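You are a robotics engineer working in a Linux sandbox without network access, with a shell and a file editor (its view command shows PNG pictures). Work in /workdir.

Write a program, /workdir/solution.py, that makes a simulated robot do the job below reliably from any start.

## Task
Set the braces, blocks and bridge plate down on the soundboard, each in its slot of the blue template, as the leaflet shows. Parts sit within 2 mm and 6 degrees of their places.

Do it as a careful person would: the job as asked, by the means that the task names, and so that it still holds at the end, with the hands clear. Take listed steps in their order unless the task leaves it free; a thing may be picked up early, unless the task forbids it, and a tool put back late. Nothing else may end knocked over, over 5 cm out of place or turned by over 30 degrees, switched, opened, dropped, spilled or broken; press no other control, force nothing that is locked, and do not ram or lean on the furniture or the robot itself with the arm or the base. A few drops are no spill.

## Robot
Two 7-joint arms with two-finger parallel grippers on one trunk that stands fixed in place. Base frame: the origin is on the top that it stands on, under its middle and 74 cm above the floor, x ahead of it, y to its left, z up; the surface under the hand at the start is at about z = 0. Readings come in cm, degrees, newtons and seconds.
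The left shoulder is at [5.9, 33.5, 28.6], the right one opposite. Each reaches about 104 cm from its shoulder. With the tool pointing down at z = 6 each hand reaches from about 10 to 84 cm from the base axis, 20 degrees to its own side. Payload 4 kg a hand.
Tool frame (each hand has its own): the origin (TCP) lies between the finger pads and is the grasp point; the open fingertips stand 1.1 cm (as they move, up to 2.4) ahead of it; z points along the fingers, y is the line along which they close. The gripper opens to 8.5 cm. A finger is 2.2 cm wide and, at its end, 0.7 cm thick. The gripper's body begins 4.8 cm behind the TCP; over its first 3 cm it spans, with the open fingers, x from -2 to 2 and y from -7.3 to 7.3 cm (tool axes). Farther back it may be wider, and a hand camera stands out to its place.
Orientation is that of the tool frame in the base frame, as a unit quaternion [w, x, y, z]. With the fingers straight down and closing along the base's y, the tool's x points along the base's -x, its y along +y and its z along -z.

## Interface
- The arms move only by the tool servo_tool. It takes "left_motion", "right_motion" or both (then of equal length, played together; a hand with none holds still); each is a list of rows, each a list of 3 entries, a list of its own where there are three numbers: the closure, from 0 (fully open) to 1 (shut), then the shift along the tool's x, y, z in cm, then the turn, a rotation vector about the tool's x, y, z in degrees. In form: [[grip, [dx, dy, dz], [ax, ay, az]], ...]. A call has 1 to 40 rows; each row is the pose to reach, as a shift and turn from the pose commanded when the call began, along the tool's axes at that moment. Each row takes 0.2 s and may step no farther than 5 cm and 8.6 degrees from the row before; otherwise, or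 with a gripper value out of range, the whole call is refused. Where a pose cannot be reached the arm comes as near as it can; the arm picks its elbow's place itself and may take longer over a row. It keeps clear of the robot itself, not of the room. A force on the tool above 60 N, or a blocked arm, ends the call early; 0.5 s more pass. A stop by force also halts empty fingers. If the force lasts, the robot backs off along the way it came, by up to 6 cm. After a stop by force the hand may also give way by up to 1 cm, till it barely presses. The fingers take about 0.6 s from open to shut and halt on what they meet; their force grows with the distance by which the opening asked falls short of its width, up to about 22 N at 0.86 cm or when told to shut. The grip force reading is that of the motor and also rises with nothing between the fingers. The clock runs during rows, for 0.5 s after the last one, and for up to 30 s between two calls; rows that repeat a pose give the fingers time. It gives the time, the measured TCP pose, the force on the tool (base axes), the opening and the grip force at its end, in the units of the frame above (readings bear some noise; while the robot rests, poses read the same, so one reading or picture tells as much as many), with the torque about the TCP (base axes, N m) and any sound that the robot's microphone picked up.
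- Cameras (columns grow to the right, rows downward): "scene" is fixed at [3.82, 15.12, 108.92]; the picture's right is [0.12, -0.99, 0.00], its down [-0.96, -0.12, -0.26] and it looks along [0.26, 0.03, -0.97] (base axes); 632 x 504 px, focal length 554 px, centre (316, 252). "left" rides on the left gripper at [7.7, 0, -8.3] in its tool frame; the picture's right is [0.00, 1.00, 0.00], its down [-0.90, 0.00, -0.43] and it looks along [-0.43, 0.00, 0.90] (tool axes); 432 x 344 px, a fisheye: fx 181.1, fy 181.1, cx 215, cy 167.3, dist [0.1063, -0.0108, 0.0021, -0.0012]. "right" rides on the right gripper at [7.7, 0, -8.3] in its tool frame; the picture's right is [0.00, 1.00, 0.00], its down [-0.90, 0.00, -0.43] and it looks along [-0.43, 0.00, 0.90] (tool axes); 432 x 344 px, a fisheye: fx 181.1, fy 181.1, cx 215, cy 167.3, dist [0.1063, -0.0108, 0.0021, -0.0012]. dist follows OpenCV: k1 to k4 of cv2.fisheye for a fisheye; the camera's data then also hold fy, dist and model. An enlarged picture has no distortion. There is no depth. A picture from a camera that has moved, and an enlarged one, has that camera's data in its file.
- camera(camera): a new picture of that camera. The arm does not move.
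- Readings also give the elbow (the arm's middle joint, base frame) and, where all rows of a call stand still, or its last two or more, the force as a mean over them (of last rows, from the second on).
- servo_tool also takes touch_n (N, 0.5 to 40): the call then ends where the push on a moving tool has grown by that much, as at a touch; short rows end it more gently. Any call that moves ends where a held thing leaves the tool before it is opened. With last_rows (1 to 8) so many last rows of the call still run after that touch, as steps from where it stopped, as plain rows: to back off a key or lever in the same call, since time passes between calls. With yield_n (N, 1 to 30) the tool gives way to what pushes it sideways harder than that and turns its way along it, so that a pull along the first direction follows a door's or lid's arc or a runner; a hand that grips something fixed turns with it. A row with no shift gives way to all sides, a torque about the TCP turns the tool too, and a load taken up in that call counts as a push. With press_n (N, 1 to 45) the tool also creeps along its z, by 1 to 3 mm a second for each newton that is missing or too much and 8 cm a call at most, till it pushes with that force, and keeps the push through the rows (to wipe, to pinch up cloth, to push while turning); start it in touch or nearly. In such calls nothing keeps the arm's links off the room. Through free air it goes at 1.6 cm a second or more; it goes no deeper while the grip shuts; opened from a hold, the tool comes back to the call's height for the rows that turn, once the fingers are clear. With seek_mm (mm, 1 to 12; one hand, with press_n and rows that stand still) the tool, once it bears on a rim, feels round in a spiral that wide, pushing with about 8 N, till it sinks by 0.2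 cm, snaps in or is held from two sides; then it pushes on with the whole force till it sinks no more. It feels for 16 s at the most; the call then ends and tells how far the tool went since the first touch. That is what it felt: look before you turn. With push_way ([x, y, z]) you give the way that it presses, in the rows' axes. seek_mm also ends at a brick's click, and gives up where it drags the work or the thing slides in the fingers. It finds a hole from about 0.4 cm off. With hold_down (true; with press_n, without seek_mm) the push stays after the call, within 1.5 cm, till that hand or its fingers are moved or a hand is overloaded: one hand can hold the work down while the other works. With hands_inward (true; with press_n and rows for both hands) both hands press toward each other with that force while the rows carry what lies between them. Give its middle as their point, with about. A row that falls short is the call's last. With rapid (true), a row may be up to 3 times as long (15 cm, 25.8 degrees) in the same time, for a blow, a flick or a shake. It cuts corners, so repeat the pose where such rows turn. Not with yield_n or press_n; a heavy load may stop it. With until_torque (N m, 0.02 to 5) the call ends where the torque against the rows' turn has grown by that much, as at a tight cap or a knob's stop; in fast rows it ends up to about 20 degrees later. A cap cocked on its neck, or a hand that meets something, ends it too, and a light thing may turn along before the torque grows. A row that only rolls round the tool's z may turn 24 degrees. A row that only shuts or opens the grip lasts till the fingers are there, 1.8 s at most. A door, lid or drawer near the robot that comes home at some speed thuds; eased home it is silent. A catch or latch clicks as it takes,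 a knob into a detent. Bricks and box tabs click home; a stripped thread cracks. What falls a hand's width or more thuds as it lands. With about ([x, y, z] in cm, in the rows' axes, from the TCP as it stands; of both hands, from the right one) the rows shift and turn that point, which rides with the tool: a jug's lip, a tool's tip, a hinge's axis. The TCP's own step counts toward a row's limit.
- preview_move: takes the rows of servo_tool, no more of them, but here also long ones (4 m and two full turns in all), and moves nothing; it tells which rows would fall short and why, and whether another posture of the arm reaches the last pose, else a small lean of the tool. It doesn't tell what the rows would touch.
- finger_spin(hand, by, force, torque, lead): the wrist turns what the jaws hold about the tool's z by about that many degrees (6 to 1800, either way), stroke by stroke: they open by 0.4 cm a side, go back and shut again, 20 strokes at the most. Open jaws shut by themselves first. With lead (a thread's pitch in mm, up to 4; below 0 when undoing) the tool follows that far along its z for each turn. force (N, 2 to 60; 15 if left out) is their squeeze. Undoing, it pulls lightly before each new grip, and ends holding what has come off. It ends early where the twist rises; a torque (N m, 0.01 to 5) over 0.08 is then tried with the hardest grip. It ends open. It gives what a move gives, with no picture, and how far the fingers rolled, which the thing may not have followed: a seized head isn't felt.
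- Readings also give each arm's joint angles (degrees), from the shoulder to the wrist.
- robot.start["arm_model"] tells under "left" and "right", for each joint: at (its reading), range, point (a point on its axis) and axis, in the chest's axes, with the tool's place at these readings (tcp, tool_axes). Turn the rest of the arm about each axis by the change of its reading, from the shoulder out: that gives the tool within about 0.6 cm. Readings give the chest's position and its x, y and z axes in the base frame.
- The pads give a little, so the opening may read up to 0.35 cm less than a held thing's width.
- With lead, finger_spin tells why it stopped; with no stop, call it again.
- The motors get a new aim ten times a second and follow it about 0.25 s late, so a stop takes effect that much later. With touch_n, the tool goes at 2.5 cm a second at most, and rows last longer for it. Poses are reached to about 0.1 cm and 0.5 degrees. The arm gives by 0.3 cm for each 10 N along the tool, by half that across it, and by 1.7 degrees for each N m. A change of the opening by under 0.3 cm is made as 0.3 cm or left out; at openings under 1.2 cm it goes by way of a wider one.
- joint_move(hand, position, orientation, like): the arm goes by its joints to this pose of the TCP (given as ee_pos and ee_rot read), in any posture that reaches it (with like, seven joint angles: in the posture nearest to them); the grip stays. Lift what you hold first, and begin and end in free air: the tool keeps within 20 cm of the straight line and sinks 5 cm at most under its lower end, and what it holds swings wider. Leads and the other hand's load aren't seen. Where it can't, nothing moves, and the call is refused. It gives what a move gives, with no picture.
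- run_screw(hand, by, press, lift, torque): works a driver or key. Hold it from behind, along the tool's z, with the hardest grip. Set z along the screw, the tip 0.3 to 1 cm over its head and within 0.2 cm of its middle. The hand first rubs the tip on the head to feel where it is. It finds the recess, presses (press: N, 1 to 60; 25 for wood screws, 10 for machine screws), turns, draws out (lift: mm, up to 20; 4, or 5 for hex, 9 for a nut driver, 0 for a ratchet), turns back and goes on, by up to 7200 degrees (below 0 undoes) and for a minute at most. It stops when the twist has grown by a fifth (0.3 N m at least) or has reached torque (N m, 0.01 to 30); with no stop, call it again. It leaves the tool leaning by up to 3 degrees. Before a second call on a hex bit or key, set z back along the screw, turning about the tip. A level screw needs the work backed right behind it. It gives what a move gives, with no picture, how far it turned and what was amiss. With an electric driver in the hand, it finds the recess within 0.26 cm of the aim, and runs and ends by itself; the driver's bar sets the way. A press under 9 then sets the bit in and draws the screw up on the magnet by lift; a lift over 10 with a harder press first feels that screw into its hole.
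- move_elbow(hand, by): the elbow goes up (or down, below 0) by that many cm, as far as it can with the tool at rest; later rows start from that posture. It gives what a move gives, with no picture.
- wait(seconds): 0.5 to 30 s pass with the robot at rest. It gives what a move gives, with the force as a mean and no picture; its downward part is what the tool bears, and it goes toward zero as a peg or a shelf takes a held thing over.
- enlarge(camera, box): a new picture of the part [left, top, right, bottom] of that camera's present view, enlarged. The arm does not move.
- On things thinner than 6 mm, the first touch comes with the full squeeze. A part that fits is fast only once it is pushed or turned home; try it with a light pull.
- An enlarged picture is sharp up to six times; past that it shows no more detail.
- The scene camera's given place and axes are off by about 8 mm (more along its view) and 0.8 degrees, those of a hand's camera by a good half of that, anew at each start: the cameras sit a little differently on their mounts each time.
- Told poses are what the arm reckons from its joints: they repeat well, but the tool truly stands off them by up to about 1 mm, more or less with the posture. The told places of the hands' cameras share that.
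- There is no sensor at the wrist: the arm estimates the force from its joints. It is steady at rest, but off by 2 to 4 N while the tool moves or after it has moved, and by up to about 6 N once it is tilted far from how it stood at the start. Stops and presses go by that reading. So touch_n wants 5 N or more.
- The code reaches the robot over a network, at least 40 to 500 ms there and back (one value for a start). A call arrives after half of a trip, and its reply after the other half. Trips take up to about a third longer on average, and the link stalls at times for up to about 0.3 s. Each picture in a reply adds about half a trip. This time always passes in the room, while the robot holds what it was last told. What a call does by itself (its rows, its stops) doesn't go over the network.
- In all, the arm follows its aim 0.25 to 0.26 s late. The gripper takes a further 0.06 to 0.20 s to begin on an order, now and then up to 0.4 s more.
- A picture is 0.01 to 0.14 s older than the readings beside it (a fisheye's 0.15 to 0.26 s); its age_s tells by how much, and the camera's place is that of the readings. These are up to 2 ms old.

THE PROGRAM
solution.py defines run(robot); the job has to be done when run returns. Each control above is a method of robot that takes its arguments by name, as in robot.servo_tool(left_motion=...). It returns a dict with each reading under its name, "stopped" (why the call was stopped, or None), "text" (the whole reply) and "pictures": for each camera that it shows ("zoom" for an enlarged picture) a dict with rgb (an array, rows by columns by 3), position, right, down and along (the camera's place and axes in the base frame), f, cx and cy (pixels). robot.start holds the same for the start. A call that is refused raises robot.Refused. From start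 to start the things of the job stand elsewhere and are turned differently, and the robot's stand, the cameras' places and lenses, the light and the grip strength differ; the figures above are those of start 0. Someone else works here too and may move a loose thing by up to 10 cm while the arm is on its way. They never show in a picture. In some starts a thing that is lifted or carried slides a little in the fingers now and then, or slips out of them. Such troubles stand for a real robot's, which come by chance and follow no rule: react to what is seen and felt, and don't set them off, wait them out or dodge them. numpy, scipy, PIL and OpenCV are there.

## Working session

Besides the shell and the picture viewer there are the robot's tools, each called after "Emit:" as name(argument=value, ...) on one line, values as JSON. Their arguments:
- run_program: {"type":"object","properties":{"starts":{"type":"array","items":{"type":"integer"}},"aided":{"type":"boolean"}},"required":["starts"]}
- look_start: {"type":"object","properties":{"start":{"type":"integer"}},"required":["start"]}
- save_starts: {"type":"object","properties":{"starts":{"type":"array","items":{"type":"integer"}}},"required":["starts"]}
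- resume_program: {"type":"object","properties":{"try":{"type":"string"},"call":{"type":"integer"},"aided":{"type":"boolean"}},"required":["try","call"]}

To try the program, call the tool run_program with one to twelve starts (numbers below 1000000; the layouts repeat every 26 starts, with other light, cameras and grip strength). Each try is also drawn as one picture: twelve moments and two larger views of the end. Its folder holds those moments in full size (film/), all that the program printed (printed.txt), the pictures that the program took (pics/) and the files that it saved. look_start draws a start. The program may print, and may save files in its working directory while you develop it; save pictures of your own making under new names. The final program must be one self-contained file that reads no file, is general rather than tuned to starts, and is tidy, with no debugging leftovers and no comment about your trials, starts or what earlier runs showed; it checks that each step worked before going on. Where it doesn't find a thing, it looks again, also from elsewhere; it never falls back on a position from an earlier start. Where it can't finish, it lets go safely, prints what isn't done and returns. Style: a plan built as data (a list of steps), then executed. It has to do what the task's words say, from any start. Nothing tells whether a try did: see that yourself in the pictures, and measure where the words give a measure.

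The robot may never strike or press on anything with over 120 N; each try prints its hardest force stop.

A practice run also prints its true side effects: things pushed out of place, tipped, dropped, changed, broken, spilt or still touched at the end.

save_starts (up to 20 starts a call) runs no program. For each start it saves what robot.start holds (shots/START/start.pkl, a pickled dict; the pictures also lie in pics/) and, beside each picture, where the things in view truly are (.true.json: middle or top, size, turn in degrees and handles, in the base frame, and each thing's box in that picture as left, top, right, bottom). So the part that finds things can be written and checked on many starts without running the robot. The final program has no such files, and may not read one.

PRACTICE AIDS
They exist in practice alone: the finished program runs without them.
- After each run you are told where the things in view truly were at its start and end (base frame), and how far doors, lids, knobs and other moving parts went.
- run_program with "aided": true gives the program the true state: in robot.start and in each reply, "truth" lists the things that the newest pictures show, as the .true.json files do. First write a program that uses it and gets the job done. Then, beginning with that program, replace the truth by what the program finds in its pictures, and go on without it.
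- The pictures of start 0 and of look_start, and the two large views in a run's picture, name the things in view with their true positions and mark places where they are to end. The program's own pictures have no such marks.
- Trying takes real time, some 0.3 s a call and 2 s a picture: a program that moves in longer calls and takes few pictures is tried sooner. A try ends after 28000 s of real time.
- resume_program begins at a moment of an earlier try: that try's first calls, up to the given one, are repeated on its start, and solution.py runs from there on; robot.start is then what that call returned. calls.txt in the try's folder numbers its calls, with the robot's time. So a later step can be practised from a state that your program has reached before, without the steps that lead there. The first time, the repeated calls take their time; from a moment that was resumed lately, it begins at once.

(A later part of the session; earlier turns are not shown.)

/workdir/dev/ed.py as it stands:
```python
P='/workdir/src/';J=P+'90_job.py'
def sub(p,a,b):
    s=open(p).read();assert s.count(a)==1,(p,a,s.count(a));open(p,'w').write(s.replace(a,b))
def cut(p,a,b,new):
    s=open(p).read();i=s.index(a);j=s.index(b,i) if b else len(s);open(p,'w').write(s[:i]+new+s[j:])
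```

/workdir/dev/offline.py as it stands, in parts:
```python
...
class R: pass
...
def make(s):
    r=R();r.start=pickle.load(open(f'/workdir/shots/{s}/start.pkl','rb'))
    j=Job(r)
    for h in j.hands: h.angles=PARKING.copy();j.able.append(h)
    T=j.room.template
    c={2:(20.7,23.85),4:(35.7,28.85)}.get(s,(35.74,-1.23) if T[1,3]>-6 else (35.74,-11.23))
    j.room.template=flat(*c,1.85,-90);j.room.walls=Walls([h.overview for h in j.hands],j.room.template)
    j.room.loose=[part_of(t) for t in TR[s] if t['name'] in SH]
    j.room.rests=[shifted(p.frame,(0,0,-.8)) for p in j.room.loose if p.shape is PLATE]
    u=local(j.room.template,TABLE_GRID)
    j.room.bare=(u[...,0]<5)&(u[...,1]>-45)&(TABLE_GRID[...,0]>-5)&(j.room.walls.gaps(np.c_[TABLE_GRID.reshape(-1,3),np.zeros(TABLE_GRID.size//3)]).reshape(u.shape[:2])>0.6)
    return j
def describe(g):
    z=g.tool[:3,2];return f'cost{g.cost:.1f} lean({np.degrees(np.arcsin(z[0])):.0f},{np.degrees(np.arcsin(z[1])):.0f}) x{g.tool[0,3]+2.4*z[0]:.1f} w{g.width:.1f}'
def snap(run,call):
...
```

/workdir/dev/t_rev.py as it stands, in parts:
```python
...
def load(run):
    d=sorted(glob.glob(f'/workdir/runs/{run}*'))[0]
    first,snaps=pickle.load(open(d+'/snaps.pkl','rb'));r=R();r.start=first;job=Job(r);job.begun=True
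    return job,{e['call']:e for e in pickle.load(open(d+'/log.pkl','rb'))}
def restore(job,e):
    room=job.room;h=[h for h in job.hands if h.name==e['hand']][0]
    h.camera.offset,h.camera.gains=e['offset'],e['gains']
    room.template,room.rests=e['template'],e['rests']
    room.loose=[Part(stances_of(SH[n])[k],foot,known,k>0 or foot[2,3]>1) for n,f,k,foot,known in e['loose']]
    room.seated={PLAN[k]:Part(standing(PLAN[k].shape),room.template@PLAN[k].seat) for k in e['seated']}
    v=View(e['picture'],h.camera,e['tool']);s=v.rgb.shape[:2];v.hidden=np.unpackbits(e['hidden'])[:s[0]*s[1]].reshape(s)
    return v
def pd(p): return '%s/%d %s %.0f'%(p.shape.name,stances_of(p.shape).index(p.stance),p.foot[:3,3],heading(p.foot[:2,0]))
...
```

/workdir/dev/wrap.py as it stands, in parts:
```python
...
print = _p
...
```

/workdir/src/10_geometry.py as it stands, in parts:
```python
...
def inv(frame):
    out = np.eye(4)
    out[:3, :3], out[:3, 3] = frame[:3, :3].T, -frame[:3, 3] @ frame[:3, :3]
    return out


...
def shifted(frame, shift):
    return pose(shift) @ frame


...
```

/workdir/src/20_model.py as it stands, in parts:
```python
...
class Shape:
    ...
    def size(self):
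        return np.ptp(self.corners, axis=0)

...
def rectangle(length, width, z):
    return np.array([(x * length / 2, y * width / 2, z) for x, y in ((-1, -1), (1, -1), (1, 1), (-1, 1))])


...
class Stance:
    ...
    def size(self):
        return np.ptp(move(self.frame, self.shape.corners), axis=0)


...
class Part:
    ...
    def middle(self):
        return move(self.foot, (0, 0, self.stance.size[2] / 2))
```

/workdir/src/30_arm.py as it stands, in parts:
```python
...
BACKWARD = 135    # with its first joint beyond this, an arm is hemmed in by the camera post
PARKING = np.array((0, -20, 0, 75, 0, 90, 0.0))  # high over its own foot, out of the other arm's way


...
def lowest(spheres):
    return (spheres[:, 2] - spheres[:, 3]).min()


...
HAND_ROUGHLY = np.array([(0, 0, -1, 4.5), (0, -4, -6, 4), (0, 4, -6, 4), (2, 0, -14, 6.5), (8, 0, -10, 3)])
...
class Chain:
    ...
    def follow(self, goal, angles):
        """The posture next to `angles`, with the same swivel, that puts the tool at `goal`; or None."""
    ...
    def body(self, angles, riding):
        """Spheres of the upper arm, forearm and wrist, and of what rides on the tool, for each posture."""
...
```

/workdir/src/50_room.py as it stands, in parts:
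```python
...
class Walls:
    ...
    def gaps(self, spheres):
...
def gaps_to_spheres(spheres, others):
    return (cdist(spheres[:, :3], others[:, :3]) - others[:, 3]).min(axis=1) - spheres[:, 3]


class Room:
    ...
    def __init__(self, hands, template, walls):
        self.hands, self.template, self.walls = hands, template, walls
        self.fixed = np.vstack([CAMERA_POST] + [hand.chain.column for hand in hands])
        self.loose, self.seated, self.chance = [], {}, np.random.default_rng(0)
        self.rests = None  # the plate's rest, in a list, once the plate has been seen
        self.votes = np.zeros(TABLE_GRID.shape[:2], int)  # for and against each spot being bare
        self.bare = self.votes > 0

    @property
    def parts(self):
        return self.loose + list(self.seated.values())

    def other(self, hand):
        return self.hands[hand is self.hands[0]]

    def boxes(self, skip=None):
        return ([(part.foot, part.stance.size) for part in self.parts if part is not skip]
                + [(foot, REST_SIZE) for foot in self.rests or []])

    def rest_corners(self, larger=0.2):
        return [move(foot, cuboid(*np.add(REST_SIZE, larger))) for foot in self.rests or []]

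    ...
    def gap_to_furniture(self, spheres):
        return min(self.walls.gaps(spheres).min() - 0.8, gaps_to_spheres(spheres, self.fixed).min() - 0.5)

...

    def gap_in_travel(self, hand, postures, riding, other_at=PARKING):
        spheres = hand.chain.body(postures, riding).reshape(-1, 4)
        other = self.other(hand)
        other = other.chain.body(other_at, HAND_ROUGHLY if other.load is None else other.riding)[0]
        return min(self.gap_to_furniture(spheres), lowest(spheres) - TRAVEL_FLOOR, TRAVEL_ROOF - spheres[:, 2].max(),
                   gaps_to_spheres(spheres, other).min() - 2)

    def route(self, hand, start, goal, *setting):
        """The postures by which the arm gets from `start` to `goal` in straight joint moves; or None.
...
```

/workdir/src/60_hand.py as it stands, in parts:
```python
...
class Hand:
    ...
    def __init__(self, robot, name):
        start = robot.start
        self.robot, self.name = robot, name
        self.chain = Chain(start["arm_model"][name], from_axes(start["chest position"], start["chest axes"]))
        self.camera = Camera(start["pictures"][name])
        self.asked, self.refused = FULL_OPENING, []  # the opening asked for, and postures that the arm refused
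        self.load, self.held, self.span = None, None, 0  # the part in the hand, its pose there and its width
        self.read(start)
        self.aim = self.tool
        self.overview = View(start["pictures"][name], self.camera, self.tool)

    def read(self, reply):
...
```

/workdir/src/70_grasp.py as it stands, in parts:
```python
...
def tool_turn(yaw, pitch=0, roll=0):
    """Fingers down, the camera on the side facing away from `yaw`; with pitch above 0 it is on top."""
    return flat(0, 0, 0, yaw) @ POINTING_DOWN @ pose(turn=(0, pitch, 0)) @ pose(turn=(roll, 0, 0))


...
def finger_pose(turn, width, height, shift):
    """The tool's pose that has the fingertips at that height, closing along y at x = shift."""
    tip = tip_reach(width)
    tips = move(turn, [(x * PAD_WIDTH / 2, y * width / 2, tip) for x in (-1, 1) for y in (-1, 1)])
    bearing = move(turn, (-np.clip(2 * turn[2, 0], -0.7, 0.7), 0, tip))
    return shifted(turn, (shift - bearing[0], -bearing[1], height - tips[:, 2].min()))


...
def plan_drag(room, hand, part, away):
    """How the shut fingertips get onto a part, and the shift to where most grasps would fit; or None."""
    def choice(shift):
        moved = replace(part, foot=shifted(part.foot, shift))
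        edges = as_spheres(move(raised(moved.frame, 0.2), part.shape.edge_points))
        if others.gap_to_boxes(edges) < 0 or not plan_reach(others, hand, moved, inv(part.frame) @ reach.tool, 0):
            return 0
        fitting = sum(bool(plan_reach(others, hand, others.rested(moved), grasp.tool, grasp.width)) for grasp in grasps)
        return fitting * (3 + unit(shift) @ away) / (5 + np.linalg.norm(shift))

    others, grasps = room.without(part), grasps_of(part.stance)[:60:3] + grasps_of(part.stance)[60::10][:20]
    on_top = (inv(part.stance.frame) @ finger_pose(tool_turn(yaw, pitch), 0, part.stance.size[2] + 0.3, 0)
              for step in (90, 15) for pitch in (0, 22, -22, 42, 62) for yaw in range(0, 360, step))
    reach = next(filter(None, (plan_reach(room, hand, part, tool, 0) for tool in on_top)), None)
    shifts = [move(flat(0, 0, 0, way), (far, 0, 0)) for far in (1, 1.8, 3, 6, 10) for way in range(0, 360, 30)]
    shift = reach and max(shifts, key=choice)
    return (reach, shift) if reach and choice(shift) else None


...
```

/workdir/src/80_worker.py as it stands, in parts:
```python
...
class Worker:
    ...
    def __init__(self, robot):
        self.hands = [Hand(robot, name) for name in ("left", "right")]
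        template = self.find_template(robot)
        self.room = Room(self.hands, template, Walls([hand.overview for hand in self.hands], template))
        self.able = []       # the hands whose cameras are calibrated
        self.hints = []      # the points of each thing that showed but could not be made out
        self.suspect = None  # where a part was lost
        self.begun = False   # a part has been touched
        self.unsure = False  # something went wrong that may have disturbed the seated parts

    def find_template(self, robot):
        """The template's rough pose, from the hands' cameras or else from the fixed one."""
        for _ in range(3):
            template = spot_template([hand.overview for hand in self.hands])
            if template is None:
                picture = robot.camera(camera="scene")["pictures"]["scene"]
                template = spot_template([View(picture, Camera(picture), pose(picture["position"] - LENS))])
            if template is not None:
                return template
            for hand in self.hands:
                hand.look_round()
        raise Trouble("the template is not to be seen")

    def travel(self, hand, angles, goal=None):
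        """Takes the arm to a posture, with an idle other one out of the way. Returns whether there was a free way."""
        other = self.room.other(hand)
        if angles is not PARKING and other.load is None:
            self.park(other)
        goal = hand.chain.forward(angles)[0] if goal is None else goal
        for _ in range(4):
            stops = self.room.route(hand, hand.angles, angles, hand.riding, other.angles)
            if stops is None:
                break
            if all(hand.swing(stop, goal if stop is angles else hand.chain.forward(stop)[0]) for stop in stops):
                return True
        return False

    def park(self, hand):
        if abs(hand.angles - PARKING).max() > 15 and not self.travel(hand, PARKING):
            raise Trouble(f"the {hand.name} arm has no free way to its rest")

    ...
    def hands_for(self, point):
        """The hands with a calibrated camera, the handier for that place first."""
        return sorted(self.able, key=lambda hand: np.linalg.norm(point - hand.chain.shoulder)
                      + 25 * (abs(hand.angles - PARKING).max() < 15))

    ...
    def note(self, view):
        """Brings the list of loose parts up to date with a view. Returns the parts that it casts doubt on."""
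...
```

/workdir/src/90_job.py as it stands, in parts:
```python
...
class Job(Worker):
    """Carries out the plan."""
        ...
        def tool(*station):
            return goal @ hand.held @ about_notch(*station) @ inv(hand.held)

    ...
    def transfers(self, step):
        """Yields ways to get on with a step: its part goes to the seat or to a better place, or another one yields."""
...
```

View /tmp/a.png

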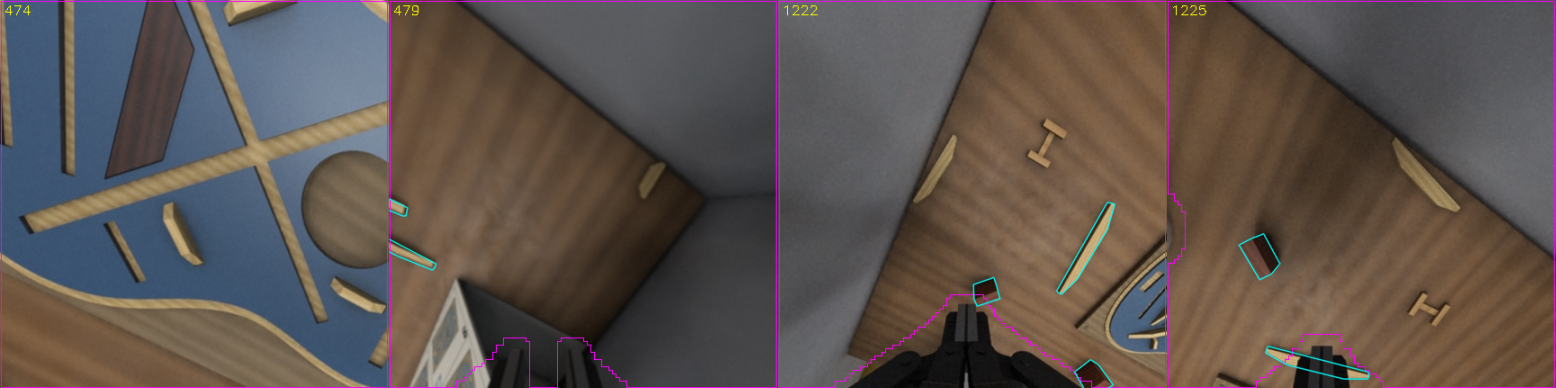

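```bash
cd /workdir; python3 - <<'E'
import glob
exec(open('/workdir/dev/ed.py').read())
F=lambda n:glob.glob(f'/workdir/src/{n}_*')[0]
sub(F(70),'''    on_top = (inv(part.stance.frame) @ finger_pose(tool_turn(yaw, pitch), 0, part.stance.size[2] + 0.3, 0)
              for step in (90, 15) for pitch in (0, 22, -22, 42, 62) for yaw in range(0, 360, step))
''','''    length, width, height = part.stance.size
    spots = [(0, 0, 0), *rectangle(length - 1.2, 0, 0)[:2], *rectangle(0.6 * length, width - 0.4, 0)]
    on_top = (inv(part.stance.frame) @ shifted(finger_pose(tool_turn(yaw, pitch), 0, height + 0.3, 0), spot)
              for spot in spots for step in (90, 15) for pitch in (0, 22, -22, 42, 62) for yaw in range(0, 360, step))
''')
E
cat > /tmp/d5.py <<'E'
exec(open('/workdir/dev/t_rev.py').read().split("if __name__")[0])
for run,call,xy in (('040_start3',480,(68,42.8)),('040_start8',1226,(32,52.8))):
    job,step=snap(run,call);_,L=load(run);c=min(k for k in L if k>=call+3)
    room=job.room;v=restore(job,L[c]);job.begun=True;job.note(v)
    part=min(room.loose,key=lambda p:np.linalg.norm(p.middle[:2]-xy))
    for hand in job.hands:
        t=time.time();r=plan_drag(room,hand,part,np.zeros(3));print(hand.name,r and (r[0].tool[:3,3],r[0].tool[:3,2],r[0].angles,r[1]),time.time()-t)
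job,step=snap('040_start4',369);room=job.room;job.begun=True
A=[a for a in pickle.load(open('/workdir/runs/040_start4/ang.pkl','rb')) if 388<=a[0]<=394]
for a in A: print(a[0],a[1],a[4],np.array(a[2]['left_joint angles']),np.array(a[2]['right_joint angles']))
for p in room.loose: p.tumbled=False
w=next(iter(job.transfers(step)));print(pd(w.pick.part),w.hand.name,describe(w.grasp),w.relay and describe(w.relay.grasp),w.put.angles,w.relay.pick.angles,w.relay.put.angles, pd(w.relay.put.part))
g,t=w.hand,w.relay.hand;g.load,g.held,g.opening=w.pick.part,inv(w.grasp.holding),0.6;t.opening=w.relay.pick.opening
ga=g.chain.follow(w.put.tool,w.put.angles)
print('gap goal',room.gap_in_travel(t,w.relay.pick.angles,t.riding,ga),'start',room.gap_in_travel(t,PARKING,t.riding,ga),room.route(t,PARKING,w.relay.pick.angles,t.riding,ga))
E
timeout 300 python3 /tmp/d5.py | sed 's/np.float64//g'; grep -c REFUSED runs/040_start4/printed.txt
```

```text
left (array([66.9, 40.4,  3. ]), array([ 0.6,  0.7, -0.5]), array([  16.7,   52.8,    0. ,  106.8,  103.7,   55. , -157.4]), array([-8.7, -5. ,  0. ])) 3.9619762897491455
right None 3.791799783706665
left (array([34.6, 50.2,  3. ]), array([ 0.1,  0.9, -0.5]), array([ 21.5,  50.2,   0. , 140.1, -97.9, -60.1, -11.5]), array([ 5. , -8.7,  0. ])) 4.122066497802734
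right None 4.226171255111694
388 servo_tool None [ -28.    24.9    5.6  123.3    6.    42.2 -152.1] [ -1.1 -20.   -0.5  75.1  -0.4  89.8   0.6]
389 servo_tool None [ -28.    24.9    5.6  123.3    6.    42.2 -152.1] [ -1.1 -20.   -0.5  75.1  -0.5  89.8   0.6]
390 joint_move left [ -26.5   26.4    9.1  123.5   39.1   12.5 -138. ] [ -1.1 -20.   -0.5  75.1  -0.4  89.8   0.6]
391 joint_move left [ -32.3   27.8    3.4  123.6   80.7  -14.4 -132. ] [ -1.1 -20.   -0.5  75.1  -0.5  89.8   0.6]
392 joint_move left [ -32.4   38.9   -8.3  128.5   93.2  -40.7 -123. ] [ -1.1 -20.   -0.5  75.1  -0.5  89.8   0.6]
393 joint_move left [ -26.4   52.4    0.2  125.   116.9  -76.2 -113.8] [ -1.1 -20.   -0.5  75.1  -0.5  89.8   0.6]
394 servo_tool None [ -17.4   57.1   -6.6  129.1  101.9  -68.2 -106.5] [ -1.1 -20.   -0.5  75.1  -0.4  89.8   0.6]
short brace/2 [28.9 51.2  0. ] -180 left cost1.4 lean(12,-0) x0.9 w0.6 cost9.2 lean(0,-28) x0.0 w3.4 [ -26.5   52.4    0.   124.9  117.1  -76.1 -113.8] [ 22.9  54.1  30.  133.3  86.4 -98.9 -22.7] [  71.    66.7    0.    66.4 -128.7   21.5  139.9] short brace/1 [26. 54.  0.] 0
gap goal 2.769080249927403 start -1.4729490779459475 [array([  2.6,  -3.3,  -7.9,  96.1,  18.1,  39.6, -11.7]), array([ 22.9,  54.1,  30. , 133.3,  86.4, -98.9, -22.7])]
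1
```

```bash
cd /workdir; grep REFUSED runs/040_start4/printed.txt | cut -c1-300; cat >> /tmp/d5.py <<'E'
ga=np.array(A[-1][2]['left_joint angles']);st=np.array(A[-1][2]['right_joint angles'])
for k in range(4):
    t0=time.time();print('gap goal',room.gap_in_travel(t,w.relay.pick.angles,t.riding,ga),'start',room.gap_in_travel(t,st,t.riding,ga),room.route(t,st,w.relay.pick.angles,t.riding,ga),time.time()-t0)
sp=t.chain.body(st,t.riding)[0];o=g.chain.body(ga,g.riding)[0]
print(room.gap_to_furniture(sp),room.walls.gaps(sp).min(),room.walls.sides,lowest(sp),sp[:,2].max(),gaps_to_spheres(sp,o).min())
E
sed -i "2s/.*/for run,call,xy in ():/" /tmp/d5.py; timeout 300 python3 /tmp/d5.py | sed 's/np.float64//g' | tail -5
```

```text
[865 702s] REFUSED joint_move it found no way there; nothing moved left [-42.48  28.85   0.18 115.37 111.31 -20.   130.56] from [-22.   23.   -5.1 120.9  69.1   3.2 137.8]
gap goal 2.769080249927403 start -1.1964639250933609 None 7.49796724319458
gap goal 2.769080249927403 start -1.1964639250933609 None 7.825884819030762
gap goal 2.769080249927403 start -1.1964639250933609 None 7.916900396347046
gap goal 2.769080249927403 start -1.1964639250933609 None 7.029315710067749
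-1.1964639250933609 -0.3964639250933608 [(array([1., 0., 0.]), (74.02293295003467)), (array([-0.,  1.,  0.]), (84.42532630935222)), (array([ 0., -1.,  0.]), (41.06060936355727))] 42.04150444635425 86.09525744302594 58.53110646047141
```

```bash
cd /workdir; python3 - <<'E'
import glob
exec(open('/workdir/dev/ed.py').read())
F=lambda n:glob.glob(f'/workdir/src/{n}_*')[0]
sub(F(20),"PARKING = np.array((0, -20, 0, 75, 0, 90, 0.0))  # high over its own foot, out of the other arm's way\n",
"""# Out of the other arm's way: high over its own foot or, where a wall is next to that, turned inward.
PARKINGS = np.array([(0, -20, 0, 75, 0, 90, 0), (30, 15, 0, 55, 0, 100, 0)], float)
""")
sub(F(50),"""    def gap_in_travel(self, hand, postures, riding, other_at=PARKING):
        spheres = hand.chain.body(postures, riding).reshape(-1, 4)
        other = self.other(hand)
        other = other.chain.body(other_at, HAND_ROUGHLY if other.load is None else other.riding)[0]
""",'''    def gap_in_travel(self, hand, postures, riding, other_at=None):
        """The least gap in those postures, with the other arm parked or in the posture `other_at`."""
        spheres = hand.chain.body(postures, riding).reshape(-1, 4)
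        other = self.other(hand)
        other = other.chain.body(other.parking if other_at is None else other_at,
                                 HAND_ROUGHLY if other.load is None else other.riding)[0]
''')
sub(F(60),"""        self.read(start)
""","""        self.parking = PARKINGS[0]
        self.read(start)
""")
sub(F(60),'''    @property
    def riding(self):''','''    @property
    def parked(self):
        return abs(self.angles - self.parking).max() < 15

    @property
    def riding(self):''')
sub(F(80),"if angles is not PARKING and other.load is None:","if angles is not hand.parking and other.load is None:")
sub(F(80),"if abs(hand.angles - PARKING).max() > 15 and not self.travel(hand, PARKING):","if not hand.parked and not self.travel(hand, hand.parking):")
sub(F(80),"""np.linalg.norm(point - hand.chain.shoulder)
                      + 25 * (abs(hand.angles - PARKING).max() < 15))""","np.linalg.norm(point - hand.chain.shoulder) + 25 * hand.parked)")
sub(F(80),"""        self.able = []  ""","""        for hand in self.hands:
            hand.parking = max(PARKINGS, key=lambda angles: min(
                0, self.room.gap_to_furniture(hand.chain.body(angles, HAND_ROUGHLY)[0])))
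        self.able = []  """)
E
grep -n "PARKING\b" src/* dev/*.py | cut -c1-110; sed -i 's/h.angles=PARKING.copy()/h.angles=h.parking.copy()/g' dev/offline.py; cat > /tmp/d8.py <<'E'
exec(open('/workdir/dev/offline.py').read())
for s in range(26):
    r=R();r.start=pickle.load(open(f'/workdir/shots/{s}/start.pkl','rb'));j=Job(r)
    print(s,[ (int(h.parking[0]),round(float(j.room.gap_in_travel(h,h.parking,h.riding)),1), j.room.route(h,h.angles,h.parking,h.riding) is not None) for h in j.hands],end='; ' if s%3<2 else '\n')
E
timeout 300 python3 /tmp/d8.py
```

```text
src/30_arm.py:11:PARKING = np.array((0, -20, 0, 75, 0, 90, 0.0))  # high over its own foot, out of the other a
src/50_room.py:151:    def gap_in_travel(self, hand, postures, riding, other_at=PARKING):
src/80_worker.py:48:        if angles is not PARKING and other.load is None:
src/80_worker.py:60:        if abs(hand.angles - PARKING).max() > 15 and not self.travel(hand, PARKING):
src/80_worker.py:97:                      + 25 * (abs(hand.angles - PARKING).max() < 15))
dev/offline.py:13:    for h in j.hands: h.angles=PARKING.copy();j.able.append(h)
dev/offline.py:29:        h.camera.offset,h.asked,h.aim=sn['hands'][h.name][:3];h.angles=PARKING.copy()
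dev/t_plan.py:10:            tr=next((tr for tr in j.transfers(step) if tr.is_free(room) and room.route(tr.hanTraceback (most recent call last):
  File "<stdin>", line 4, in <module>
  File "<string>", line 3, in sub
AssertionError: ('/workdir/src/20_model.py', "PARKING = np.array((0, -20, 0, 75, 0, 90, 0.0))  # high over its own foot, out of the other arm's way\n", 0)
Traceback (most recent call last):
  File "/tmp/d8.py", line 4, in <module>
    print(s,[ (int(h.parking[0]),round(float(j.room.gap_in_travel(h,h.parking,h.riding)),1), j.room.route(h,h.angles,h.parking,h.riding) is not None) for h in j.hands],end='; ' if s%3<2 else '\n')
                   ^^^^^^^^^
AttributeError: 'Hand' object has no attribute 'parking'
```

```bash
cd /workdir; wc -l src/*; cat dev/ed.py; cat dev/build.sh dev/devbuild.sh; grep -n "PARKING" -r src dev/*.py
```

```text
   125 src/10_geometry.py
   216 src/20_model.py
   145 src/30_arm.py
   240 src/40_vision.py
   313 src/45_parts.py
   201 src/50_room.py
   149 src/60_hand.py
   283 src/70_grasp.py
   313 src/80_worker.py
   424 src/90_job.py
  2409 total
P='/workdir/src/';J=P+'90_job.py'
def sub(p,a,b):
    s=open(p).read();assert s.count(a)==1,(p,a,s.count(a));open(p,'w').write(s.replace(a,b))
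def cut(p,a,b,new):
    s=open(p).read();i=s.index(a);j=s.index(b,i) if b else len(s);open(p,'w').write(s[:i]+new+s[j:])
cd /workdir; cat src/[0-9]*.py > solution.py
cd /workdir; cat src/[0-9]*.py dev/wrap.py $@ > solution.py; python3 -c "import solution"
src/80_worker.py:48:        if angles is not PARKING and other.load is None:
src/80_worker.py:60:        if abs(hand.angles - PARKING).max() > 15 and not self.travel(hand, PARKING):
src/80_worker.py:97:                      + 25 * (abs(hand.angles - PARKING).max() < 15))
src/30_arm.py:11:PARKING = np.array((0, -20, 0, 75, 0, 90, 0.0))  # high over its own foot, out of the other arm's way
src/50_room.py:151:    def gap_in_travel(self, hand, postures, riding, other_at=PARKING):
dev/t_plan.py:10:            tr=next((tr for tr in j.transfers(step) if tr.is_free(room) and room.route(tr.hand,PARKING,tr.pick.angles,hand_shape(2.0))),None)
```

```bash
cd /workdir; cat src/10_* src/20_* src/30_*
```

```text
"""Braces a guitar soundboard: every part goes into its slot of the blue template.

Lengths are in cm, angles in degrees; a pose is a 4 x 4 matrix in the base frame.
The hand cameras are calibrated on the template, the parts are found by colour and
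measured by their edges, and each one is lined up with its slot as the camera sees both.
"""
import contextlib
import copy
import functools
import itertools
from collections import Counter
from dataclasses import dataclass, replace

import cv2
import numpy as np
from scipy.interpolate import CubicSpline
from scipy.spatial.distance import cdist
from scipy.spatial.transform import Rotation


# ---------------------------------------------------------------- geometry

def rot(turn):
    """The rotation matrix of a rotation vector."""
    return cv2.Rodrigues(np.radians(np.asarray(turn, float)))[0]


def turn_of(matrix):
    """The rotation vector of a rotation matrix or a pose."""
    return Rotation.from_matrix(matrix[:3, :3]).as_rotvec(degrees=True)


def pose(shift=(0, 0, 0), turn=(0, 0, 0)):
    out = np.eye(4)
    out[:3, :3], out[:3, 3] = rot(turn), shift
    return out


def flat(x, y, z, yaw):
    return pose((x, y, z), (0, 0, yaw))


def from_axes(origin, axes):
    out = np.eye(4)
    out[:3, :3], out[:3, 3] = Rotation.from_matrix(np.transpose(axes)).as_matrix(), origin
    return out


def inv(frame):
    out = np.eye(4)
    out[:3, :3], out[:3, 3] = frame[:3, :3].T, -frame[:3, 3] @ frame[:3, :3]
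    return out


def move(frame, points):
    return np.asarray(points) @ frame[:3, :3].T + frame[:3, 3]


def local(frame, points):
    return (np.asarray(points) - frame[:3, 3]) @ frame[:3, :3]


def shifted(frame, shift):
    return pose(shift) @ frame


def raised(frame, by):
    return shifted(frame, (0, 0, by))


def between(a, b, share):
    """The pose that far along the straight way from a to b."""
    step = inv(a) @ b
    return a @ pose(step[:3, 3] * share, turn_of(step) * share)


def heading(vector):
    return np.degrees(np.arctan2(vector[1], vector[0]))


def wrap(angle, period=360):
    return (angle + period / 2) % period - period / 2


def unit(vectors):
    return vectors / np.maximum(np.linalg.norm(vectors, axis=-1, keepdims=True), 1e-9)


def gap_between(a, b):
    """How far two poses are apart: distance and angle."""
    return np.linalg.norm(a[:3, 3] - b[:3, 3]), np.linalg.norm(turn_of(inv(a) @ b))


def tangents(loop):
    return unit(np.roll(loop, -1, axis=0) - np.roll(loop, 1, axis=0))


def along_sides(polygon, spacing, margin):
    """Points on the sides of a closed polygon, clear of its corners, and the sides' directions."""
    points, ways = [], []
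    for a, b in zip(polygon, np.roll(polygon, -1, axis=0)):
        length = np.linalg.norm(b - a)
        if length > 2 * margin:
            runs = np.linspace(margin, length - margin, max(3, int(length / spacing)))
            points += [a + unit(b - a) * run for run in runs]
            ways += [unit(b - a)] * len(runs)
    return np.array(points), np.array(ways)


def robust_fit(errors, start, spread, scale, rounds=4):
    """Gauss-Newton on errors(x), with outliers weighed down and a prior of `spread` about zero."""
    x = np.array(start, float)
    first = errors(x)
    slopes = np.array([(errors(x + 1e-4 * step) - first) / 1e-4 for step in np.eye(len(x))]).T
    prior = np.diag(1 / np.square(spread))
    for _ in range(rounds):
        miss = errors(x)
        weight = 1 / (scale ** 2 + miss ** 2)
        x -= np.linalg.solve(slopes.T @ (slopes * weight[:, None]) + prior,
                             slopes.T @ (weight * miss) + prior @ x)
    return x


POINTING_DOWN = pose(turn=(0, 180, 0))
HALF_TURN = pose(turn=(0, 0, 180))


# ---------------------------------------------------------------- the parts and the template

BOARD_TOP = 1.2
TEMPLATE_TOP = 1.85
SLOT_DEPTH = 0.4
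SLOT_PLAY = 0.05
NOTCH_X = 2.26
REST_SIZE = (4.4, 3.2, 0.8)


@dataclass(eq=False)
class Shape:
    """A kind of part. Its frame lies in the middle of the underside, with x along it and z up."""
    name: str
    corners: np.ndarray      # the first four go round the underside
    pale: bool               # spruce, or else a dark wood
    tip_height: float        # where the fingertips take it, over the underside
    reversible: bool = True  # fits its slot either way round
    notch_z: float = 0       # the height of the middle of its notch, which lies at NOTCH_X

    def size(self):
        return np.ptp(self.corners, axis=0)

    @property
    def slender(self):
        return self.pale and self.size[0] > 6

    def edge_points(self):
        return np.vstack([along_sides(ring, 1.0, 0)[0] for ring in (self.corners[:4], self.corners[-4:])])


def rectangle(length, width, z):
    return np.array([(x * length / 2, y * width / 2, z) for x, y in ((-1, -1), (1, -1), (1, 1), (-1, 1))])


def cuboid(length, width, height):
    return np.vstack([rectangle(length, width, 0), rectangle(length, width, height)])


def brace(name, length, width, height, notch_z=0):
    ridge = rectangle(length - 2 * min(0.22 * length, 3.5), width, height)
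    return Shape(name, np.vstack([cuboid(length, width, 0.6), ridge]), True, 0.6, not notch_z, notch_z)


PLATE = Shape("bridge plate", np.array([(x, y, z) for z in (0, 0.5) for x, y in
                                        ((-2.8, -1.2), (2.8, -1.2), (5.2, 1.2), (-5.2, 1.2))]),
              pale=False, tip_height=0.12, reversible=False)
SHORT_BRACE = brace("short brace", 3.4, 0.6, 1.3)
WIDE_BRACE = brace("wide cross brace", 23.8, 0.9, 1.5, notch_z=1.1)
SLIM_BRACE = brace("slim cross brace", 23.8, 0.7, 1.5, notch_z=0.35)
LONG_TONE_BAR = brace("long tone bar", 13.26, 0.6, 1.4)
SHORT_TONE_BAR = brace("short tone bar", 10.0, 0.6, 1.4)
TRANSVERSE_BAR = brace("transverse bar", 15.6, 0.9, 1.7)
TAIL_BLOCK = Shape("tail block", cuboid(3.8, 1.4, 5), pale=False, tip_height=2.2)
NECK_BLOCK = Shape("neck block", cuboid(4.6, 2.6, 5), pale=False, tip_height=2.2)


@dataclass(eq=False)
class Step:
    """A part and its slot. The template's frame lies on top at the crossing, x toward the neck."""
    shape: Shape
    x: float
    y: float
    yaw: float

    @property
    def seat(self):
        return flat(self.x, self.y, -SLOT_DEPTH, self.yaw)

    @property
    def rim(self):
        corners = self.shape.corners[:4]
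        ahead, behind = (unit(np.roll(corners, by, axis=0) - corners) for by in (-1, 1))
        outward = -(ahead + behind) / np.cross(ahead, behind)[:, 2:]
        return move(raised(self.seat, SLOT_DEPTH), corners + SLOT_PLAY * outward)


# In the order of the leaflet.
PLAN = [
    Step(PLATE, -5.407, 0, 90),
    Step(SHORT_BRACE, 8.06, 4.16, 0),
    Step(SHORT_BRACE, 8.06, -4.16, 0),
    Step(SHORT_BRACE, -2.024, 5.99, 45),
    Step(SHORT_BRACE, -4.726, 8.694, 45),
    Step(SHORT_BRACE, -2.024, -5.99, -45),
    Step(SHORT_BRACE, -4.726, -8.694, -45),
    Step(WIDE_BRACE, -1.6, -1.6, 45),
    Step(SLIM_BRACE, -1.6, 1.6, -45),
    Step(LONG_TONE_BAR, -9.71, 0.5, 101.31),
    Step(SHORT_TONE_BAR, -12.51, -1.3, 101.53),
    Step(TRANSVERSE_BAR, 10.915, 0, 90),
    Step(TAIL_BLOCK, -15.815, 0, 90),
    Step(NECK_BLOCK, 14.12, 0, 90),
]

BOARD_CORNERS = cuboid(37, 28, BOARD_TOP) - (0.5, 0, TEMPLATE_TOP)
HALF_OUTLINE = [(16.3, 0), (16.04, 4.18), (14.13, 8.11), (9.36, 9.51), (3.91, 8.44), (-0.29, 9.32),
                (-3.97, 11.41), (-7.17, 12.47), (-10.8, 12.33), (-14.56, 10.15), (-16.89, 5.51), (-17.51, 0)]


def template_outline():
    """Clockwise, so that the blue lies to the right of it, as of the slots' rims."""
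    knots = [(x, -y, 0) for x, y in HALF_OUTLINE] + [(x, y, 0) for x, y in HALF_OUTLINE[-2::-1]]
    curve = CubicSpline(np.linspace(0, 1, len(knots)), knots, bc_type="periodic")
    return curve(np.linspace(0, 1, 480, endpoint=False))


OUTLINE = template_outline()
SOUNDHOLE = np.array([move(flat(5.91, 0, 0, angle), (3.1, 0, 0)) for angle in range(0, 360, 8)])


def template_edges():
    """Points on the edges of the blue, and the edges' directions."""
    runs = [along_sides(step.rim, 0.22, 0.18) for step in PLAN]
    runs += [(curve, tangents(curve)) for curve in (OUTLINE, SOUNDHOLE)]
    points, ways = (np.vstack(column) for column in zip(*runs))
    off_crossing = np.linalg.norm(points, axis=1) > 0.9
    return points[off_crossing], ways[off_crossing]


TEMPLATE_EDGES = template_edges()


class Area:
    """A level surface at the height `top`, drawn from polygons in the template's frame."""

    def __init__(self, top, filled, cleared=()):
        outside = np.ones((801, 801), np.uint8)
        for polygons, value in (([filled], 0), (cleared, 1)):
            for polygon in polygons:
                cv2.fillPoly(outside, [(polygon[:, :2] * 20 + 400).round().astype(np.int32)], value)
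        self.top, self.distances = top, cv2.distanceTransform(outside, cv2.DIST_L2, 5) / 20

    def distance(self, points):
        """How far the points are from it, seen from above."""
        mapped = points[..., :2].clip(-20, 20)
        columns, rows = np.moveaxis((mapped * 20 + 400).round().astype(int), -1, 0)
        return self.distances[rows, columns] + abs(points[..., :2] - mapped).max(axis=-1)

    def under(self, points):
        return self.distance(points) == 0


BLUE = Area(TEMPLATE_TOP, OUTLINE, [SOUNDHOLE] + [step.rim for step in PLAN])
BLUE_OR_PLATE = Area(TEMPLATE_TOP, OUTLINE, [SOUNDHOLE] + [step.rim for step in PLAN if step.shape is not PLATE])
TEMPLATE = Area(TEMPLATE_TOP, OUTLINE, [SOUNDHOLE])
SOUNDBOARD = Area(TEMPLATE_TOP - SLOT_DEPTH, OUTLINE + np.cross((0, 0, 0.8), tangents(OUTLINE)), [SOUNDHOLE])
BOARD = Area(BOARD_TOP, BOARD_CORNERS[:4])
LAYERS = (BOARD, SOUNDBOARD, TEMPLATE)


@dataclass(eq=False)
class Stance:
    """A way in which a shape can lie on a level surface."""
    shape: Shape
    frame: np.ndarray  # of the part, over the middle of the face that it lies on
    falls: int         # quarter turns away from standing

    @property
    def standing(self):
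        return not self.falls

    @property
    def righted(self):
        """The stance that is a quarter turn nearer to standing."""
        return stances_of(self.shape)[max(0, self.falls - 1)]

    def size(self):
        return np.ptp(move(self.frame, self.shape.corners), axis=0)


@functools.cache
def stances_of(shape):
    """Standing, on its side, and then a brace upside down or a block on its edge."""
    length, width, height = shape.size
    ways = [(pose(), 0), (pose((0, height / 2, width / 2), (90, 0, 0)), 1),
            (pose((0, 0, height), (180, 0, 0)), 2) if shape.pale else (pose((-height / 2, 0, length / 2), (0, 90, 0)), 1)]
    return [Stance(shape, *way) for way in ways[:1 if shape is PLATE else 3]]


def standing(shape):
    return stances_of(shape)[0]


@dataclass(eq=False)
class Part:
    stance: Stance
    foot: np.ndarray            # the middle of the face that it lies on
    facing_known: bool = False  # of a cross brace: its notch has been seen
    tumbled: bool = False       # it may have fallen, so its stance is not taken for granted

    @property
    def unclear(self):
        """Whether it has to be seen from the side before it goes into a slot."""
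        return self.shape.pale and self.tumbled or self.shape.notch_z > 0 and not self.facing_known

    @property
    def shape(self):
        return self.stance.shape

    @property
    def frame(self):
        return self.foot @ self.stance.frame

    @property
    def corners(self):
        return move(self.frame, self.shape.corners)

    @property
    def middle(self):
        return move(self.foot, (0, 0, self.stance.size[2] / 2))


# ---------------------------------------------------------------- the robot's shape

FULL_OPENING = 8.5
PAD_WIDTH = 2.2
LENS = np.array((7.7, 0, -8.3))
LENS_AXIS = np.array((-0.43, 0, 0.9))
ELBOW_ROOM = 8.2  # the radius that the elbow's housing takes up
BACKWARD = 135    # with its first joint beyond this, an arm is hemmed in by the camera post
PARKING = np.array((0, -20, 0, 75, 0, 90, 0.0))  # high over its own foot, out of the other arm's way


def tip_reach(opening):
    """How far the fingertips stand ahead of the TCP: they swing on a parallel linkage."""
    return np.sqrt(5.715 ** 2 - (opening / 2 - 0.49) ** 2) - 3.265


def beads(a, b, radius, spacing=None):
    """Spheres (x, y, z, radius) along a line."""
    count = int(np.linalg.norm(np.subtract(b, a)) / (spacing or radius * 0.7)) + 2
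    return np.c_[np.linspace(a, b, count), np.full(count, radius)]


def as_spheres(points):
    points = np.reshape(points, (-1, 3))
    return np.c_[points, np.zeros(len(points))]


def placed(frames, spheres):
    """The spheres, riding on one pose or on each of many."""
    centres = spheres[:, :3] @ np.swapaxes(frames[..., :3, :3], -1, -2) + frames[..., None, :3, 3]
    return np.concatenate([centres, np.broadcast_to(spheres[:, 3:], centres[..., :1].shape)], axis=-1)


def lowest(spheres):
    return (spheres[:, 2] - spheres[:, 3]).min()


@functools.cache
def hand_shape(opening):
    """Spheres that fill the gripper and its cameras, in the tool frame."""
    half, tip = opening / 2, tip_reach(opening)
    swing = np.arcsin(3.76 / 5.715) - np.arcsin((half - 0.49) / 5.715) - np.radians(6.8)
    knuckle = (3.06 + 3.17 * np.cos(swing), -8.35 + 3.17 * np.sin(swing))
    joint = (half + 2.55, tip - 5.1)
    finger = [beads((-1.05, half + out, tip - up), (1.05, half + out, tip - up), 0.05, 0.6)
              for up in (0.05, 0.6, 1.2, 1.8) for out in (0.05, 0.68 + 0.3 * up)]
    for x in (-0.6, 0.6):
        finger += [beads((x, half + 0.8, tip - 2.6), (x, *joint), 0.8, 0.8),
                   beads((x, *joint), (x, *knuckle), 0.85, 0.8),
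                   beads((x, *knuckle), (x, 3.06, -8.35), 0.8, 1.2),
                   beads((2 * x, half + 0.8, tip - 3.6), (2 * x, 1.3, -7.7), 0.8, 1.5)]
    finger = np.vstack(finger)
    return np.vstack([finger, finger * (1, -1, 1, 1),
                      beads((0, -1.8, -6.8), (0, 1.8, -6.8), 2.0),
                      beads((0, 0, -10.5), (0, 0, -17), 4.0),
                      beads((5.3, -2.8, -15.1), (5.3, 2.8, -15.1), 2.1),
                      beads((4.0, 0, -11.5), (7.0, 0, -10.5), 1.2),
                      [(8.7, 0, -10, 2.3)]])


def loaded_hand(opening, shape, held):
    """The spheres of the gripper, and points along the edges of the part that it holds at the pose `held`."""
    return np.vstack([hand_shape(round(opening, 1)), as_spheres(move(held, shape.edge_points))])


HAND_ROUGHLY = np.array([(0, 0, -1, 4.5), (0, -4, -6, 4), (0, 4, -6, 4), (2, 0, -14, 6.5), (8, 0, -10, 3)])
CAMERA_POST = np.vstack([beads((0, 0, 0), (0, 0, 8), 5.2, 2), beads((0, 0, 12), (-22, 0, 100), 3.0, 3),
                         beads((-10, -1.5, 12), (6.6, -1.5, 12), 1.8, 2), beads((-10, 1.5, 12), (6.6, 1.5, 12), 1.8, 2)])


class Chain:
    """The joints of one arm."""

    def __init__(self, model, chest):
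        self.zero = np.array(model["at"], float)
        self.points = move(chest, model["point"])
        self.axes = unit(np.array(model["axis"]) @ chest[:3, :3].T)
        self.tool = chest @ from_axes(model["tcp"], model["tool_axes"])
        self.range = np.array(model["range"], float)
        self.handy_range = (np.maximum(self.range[:, 0] + 3, (-180, -45, -120, 30, -120, -20, -180)),
                            self.range[:, 1] - 3)
        self.shoulder = np.r_[self.points[0, :2], self.points[1, 2]]
        self.upper, self.fore = (np.linalg.norm(self.points[a] - self.points[a + 2]) for a in (1, 3))
        self.hand = np.linalg.norm(self.tool[:3, 3] - self.points[5])
        foot = self.shoulder * (1, 1, 0)
        self.column = np.vstack([beads(foot, foot + (0, 0, 17), 4.8, 1.7),
                                 beads(foot - (1.5, 0, 0), foot - (1.5, 0, -9), 4.2, 3),
                                 beads(foot + (0, 0, 21), self.shoulder, 6.0)])

    def forward(self, angles):
        """The tool's pose, and a point and the axis of each joint; for one posture or many."""
        turns = np.subtract(angles, self.zero)[..., None] * self.axes
        links = np.zeros(turns.shape[:-1] + (4, 4))
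        links[..., :3, :3] = Rotation.from_rotvec(turns.reshape(-1, 3), True).as_matrix().reshape(turns.shape + (3,))
        links[..., :3, 3] = self.points - (links[..., :3, :3] @ self.points[..., None])[..., 0]
        links[..., 3, 3] = 1
        for joint in range(1, 7):
            links[..., joint, :, :] = links[..., joint - 1, :, :] @ links[..., joint, :, :]
        points = (links[..., :3, :3] @ self.points[..., None])[..., 0] + links[..., :3, 3]
        return links[..., 6, :, :] @ self.tool, points, (links[..., :3, :3] @ self.axes[..., None])[..., 0]

    def slack(self, angles):
        """The least distance of a joint from the end of its range."""
        return min((angles - self.range[:, 0]).min(), (self.range[:, 1] - angles).min())

    def follow(self, goal, angles):
        """The posture next to `angles`, with the same swivel, that puts the tool at `goal`; or None."""
        angles, free = np.array(angles, float), [0, 1, 3, 4, 5, 6]
        for _ in range(15):
            tool, points, axes = self.forward(angles)
            miss = np.r_[goal[:3, 3] - tool[:3, 3], np.radians(turn_of(goal @ inv(tool))) * 30]
            if np.linalg.norm(miss) < 0.03:
                return angles
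            slopes = np.c_[np.cross(axes, tool[:3, 3] - points), axes * 30].T[:, free]
            step = np.degrees(slopes.T @ np.linalg.solve(slopes @ slopes.T + np.eye(6), miss))
            angles[free] += step * min(1, 30 / abs(step).max())
        return None

    def posture(self, goal, swivel=0):
        """An elbow-up posture for `goal`, well within the joints' ranges; or None."""
        reach = goal[:3, 3] - self.hand * goal[:3, 2] - self.shoulder
        span = np.linalg.norm(reach)
        cosine = (span ** 2 - self.upper ** 2 - self.fore ** 2) / (2 * self.upper * self.fore)
        if not np.cos(np.radians(self.range[3, 1] - 2)) < cosine < 0.96:
            return None
        bend = np.degrees(np.arccos(cosine))
        lift = np.degrees(np.arcsin(reach[2] / span) + np.arccos(
            (span ** 2 + self.upper ** 2 - self.fore ** 2) / (2 * span * self.upper)))
        angles = np.array([heading(reach) * self.axes[0, 2], 90 - lift, swivel, bend, 0, 90 + lift - bend, 0])
        tool, _, axes = self.forward(angles)
        angles[6] = heading((inv(tool) @ goal)[:2, 0]) * np.sign(axes[6] @ tool[:3, 2])
        angles = self.follow(goal, angles)
        return None if angles is None or self.slack(wrap(angles)) < 3 else wrap(angles)

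    def body(self, angles, riding):
        """Spheres of the upper arm, forearm and wrist, and of what rides on the tool, for each posture."""
        tools, points, _ = self.forward(np.atleast_2d(angles))
        links = []
        for a, b, shares, radius in ((1, 3, np.linspace(0.5, 1, 5), 6.3), (3, 3, np.zeros(1), ELBOW_ROOM),
                                     (3, 5, np.linspace(0, 1, 8), 5.0), (5, 6, np.linspace(0, 1, 7), 4.3)):
            centres = points[:, a, None] + shares[:, None] * (points[:, b] - points[:, a])[:, None]
            links.append(np.dstack([centres, np.full(centres.shape[:2], radius)]))
        return np.concatenate(links + [placed(tools, riding)], axis=1)
```

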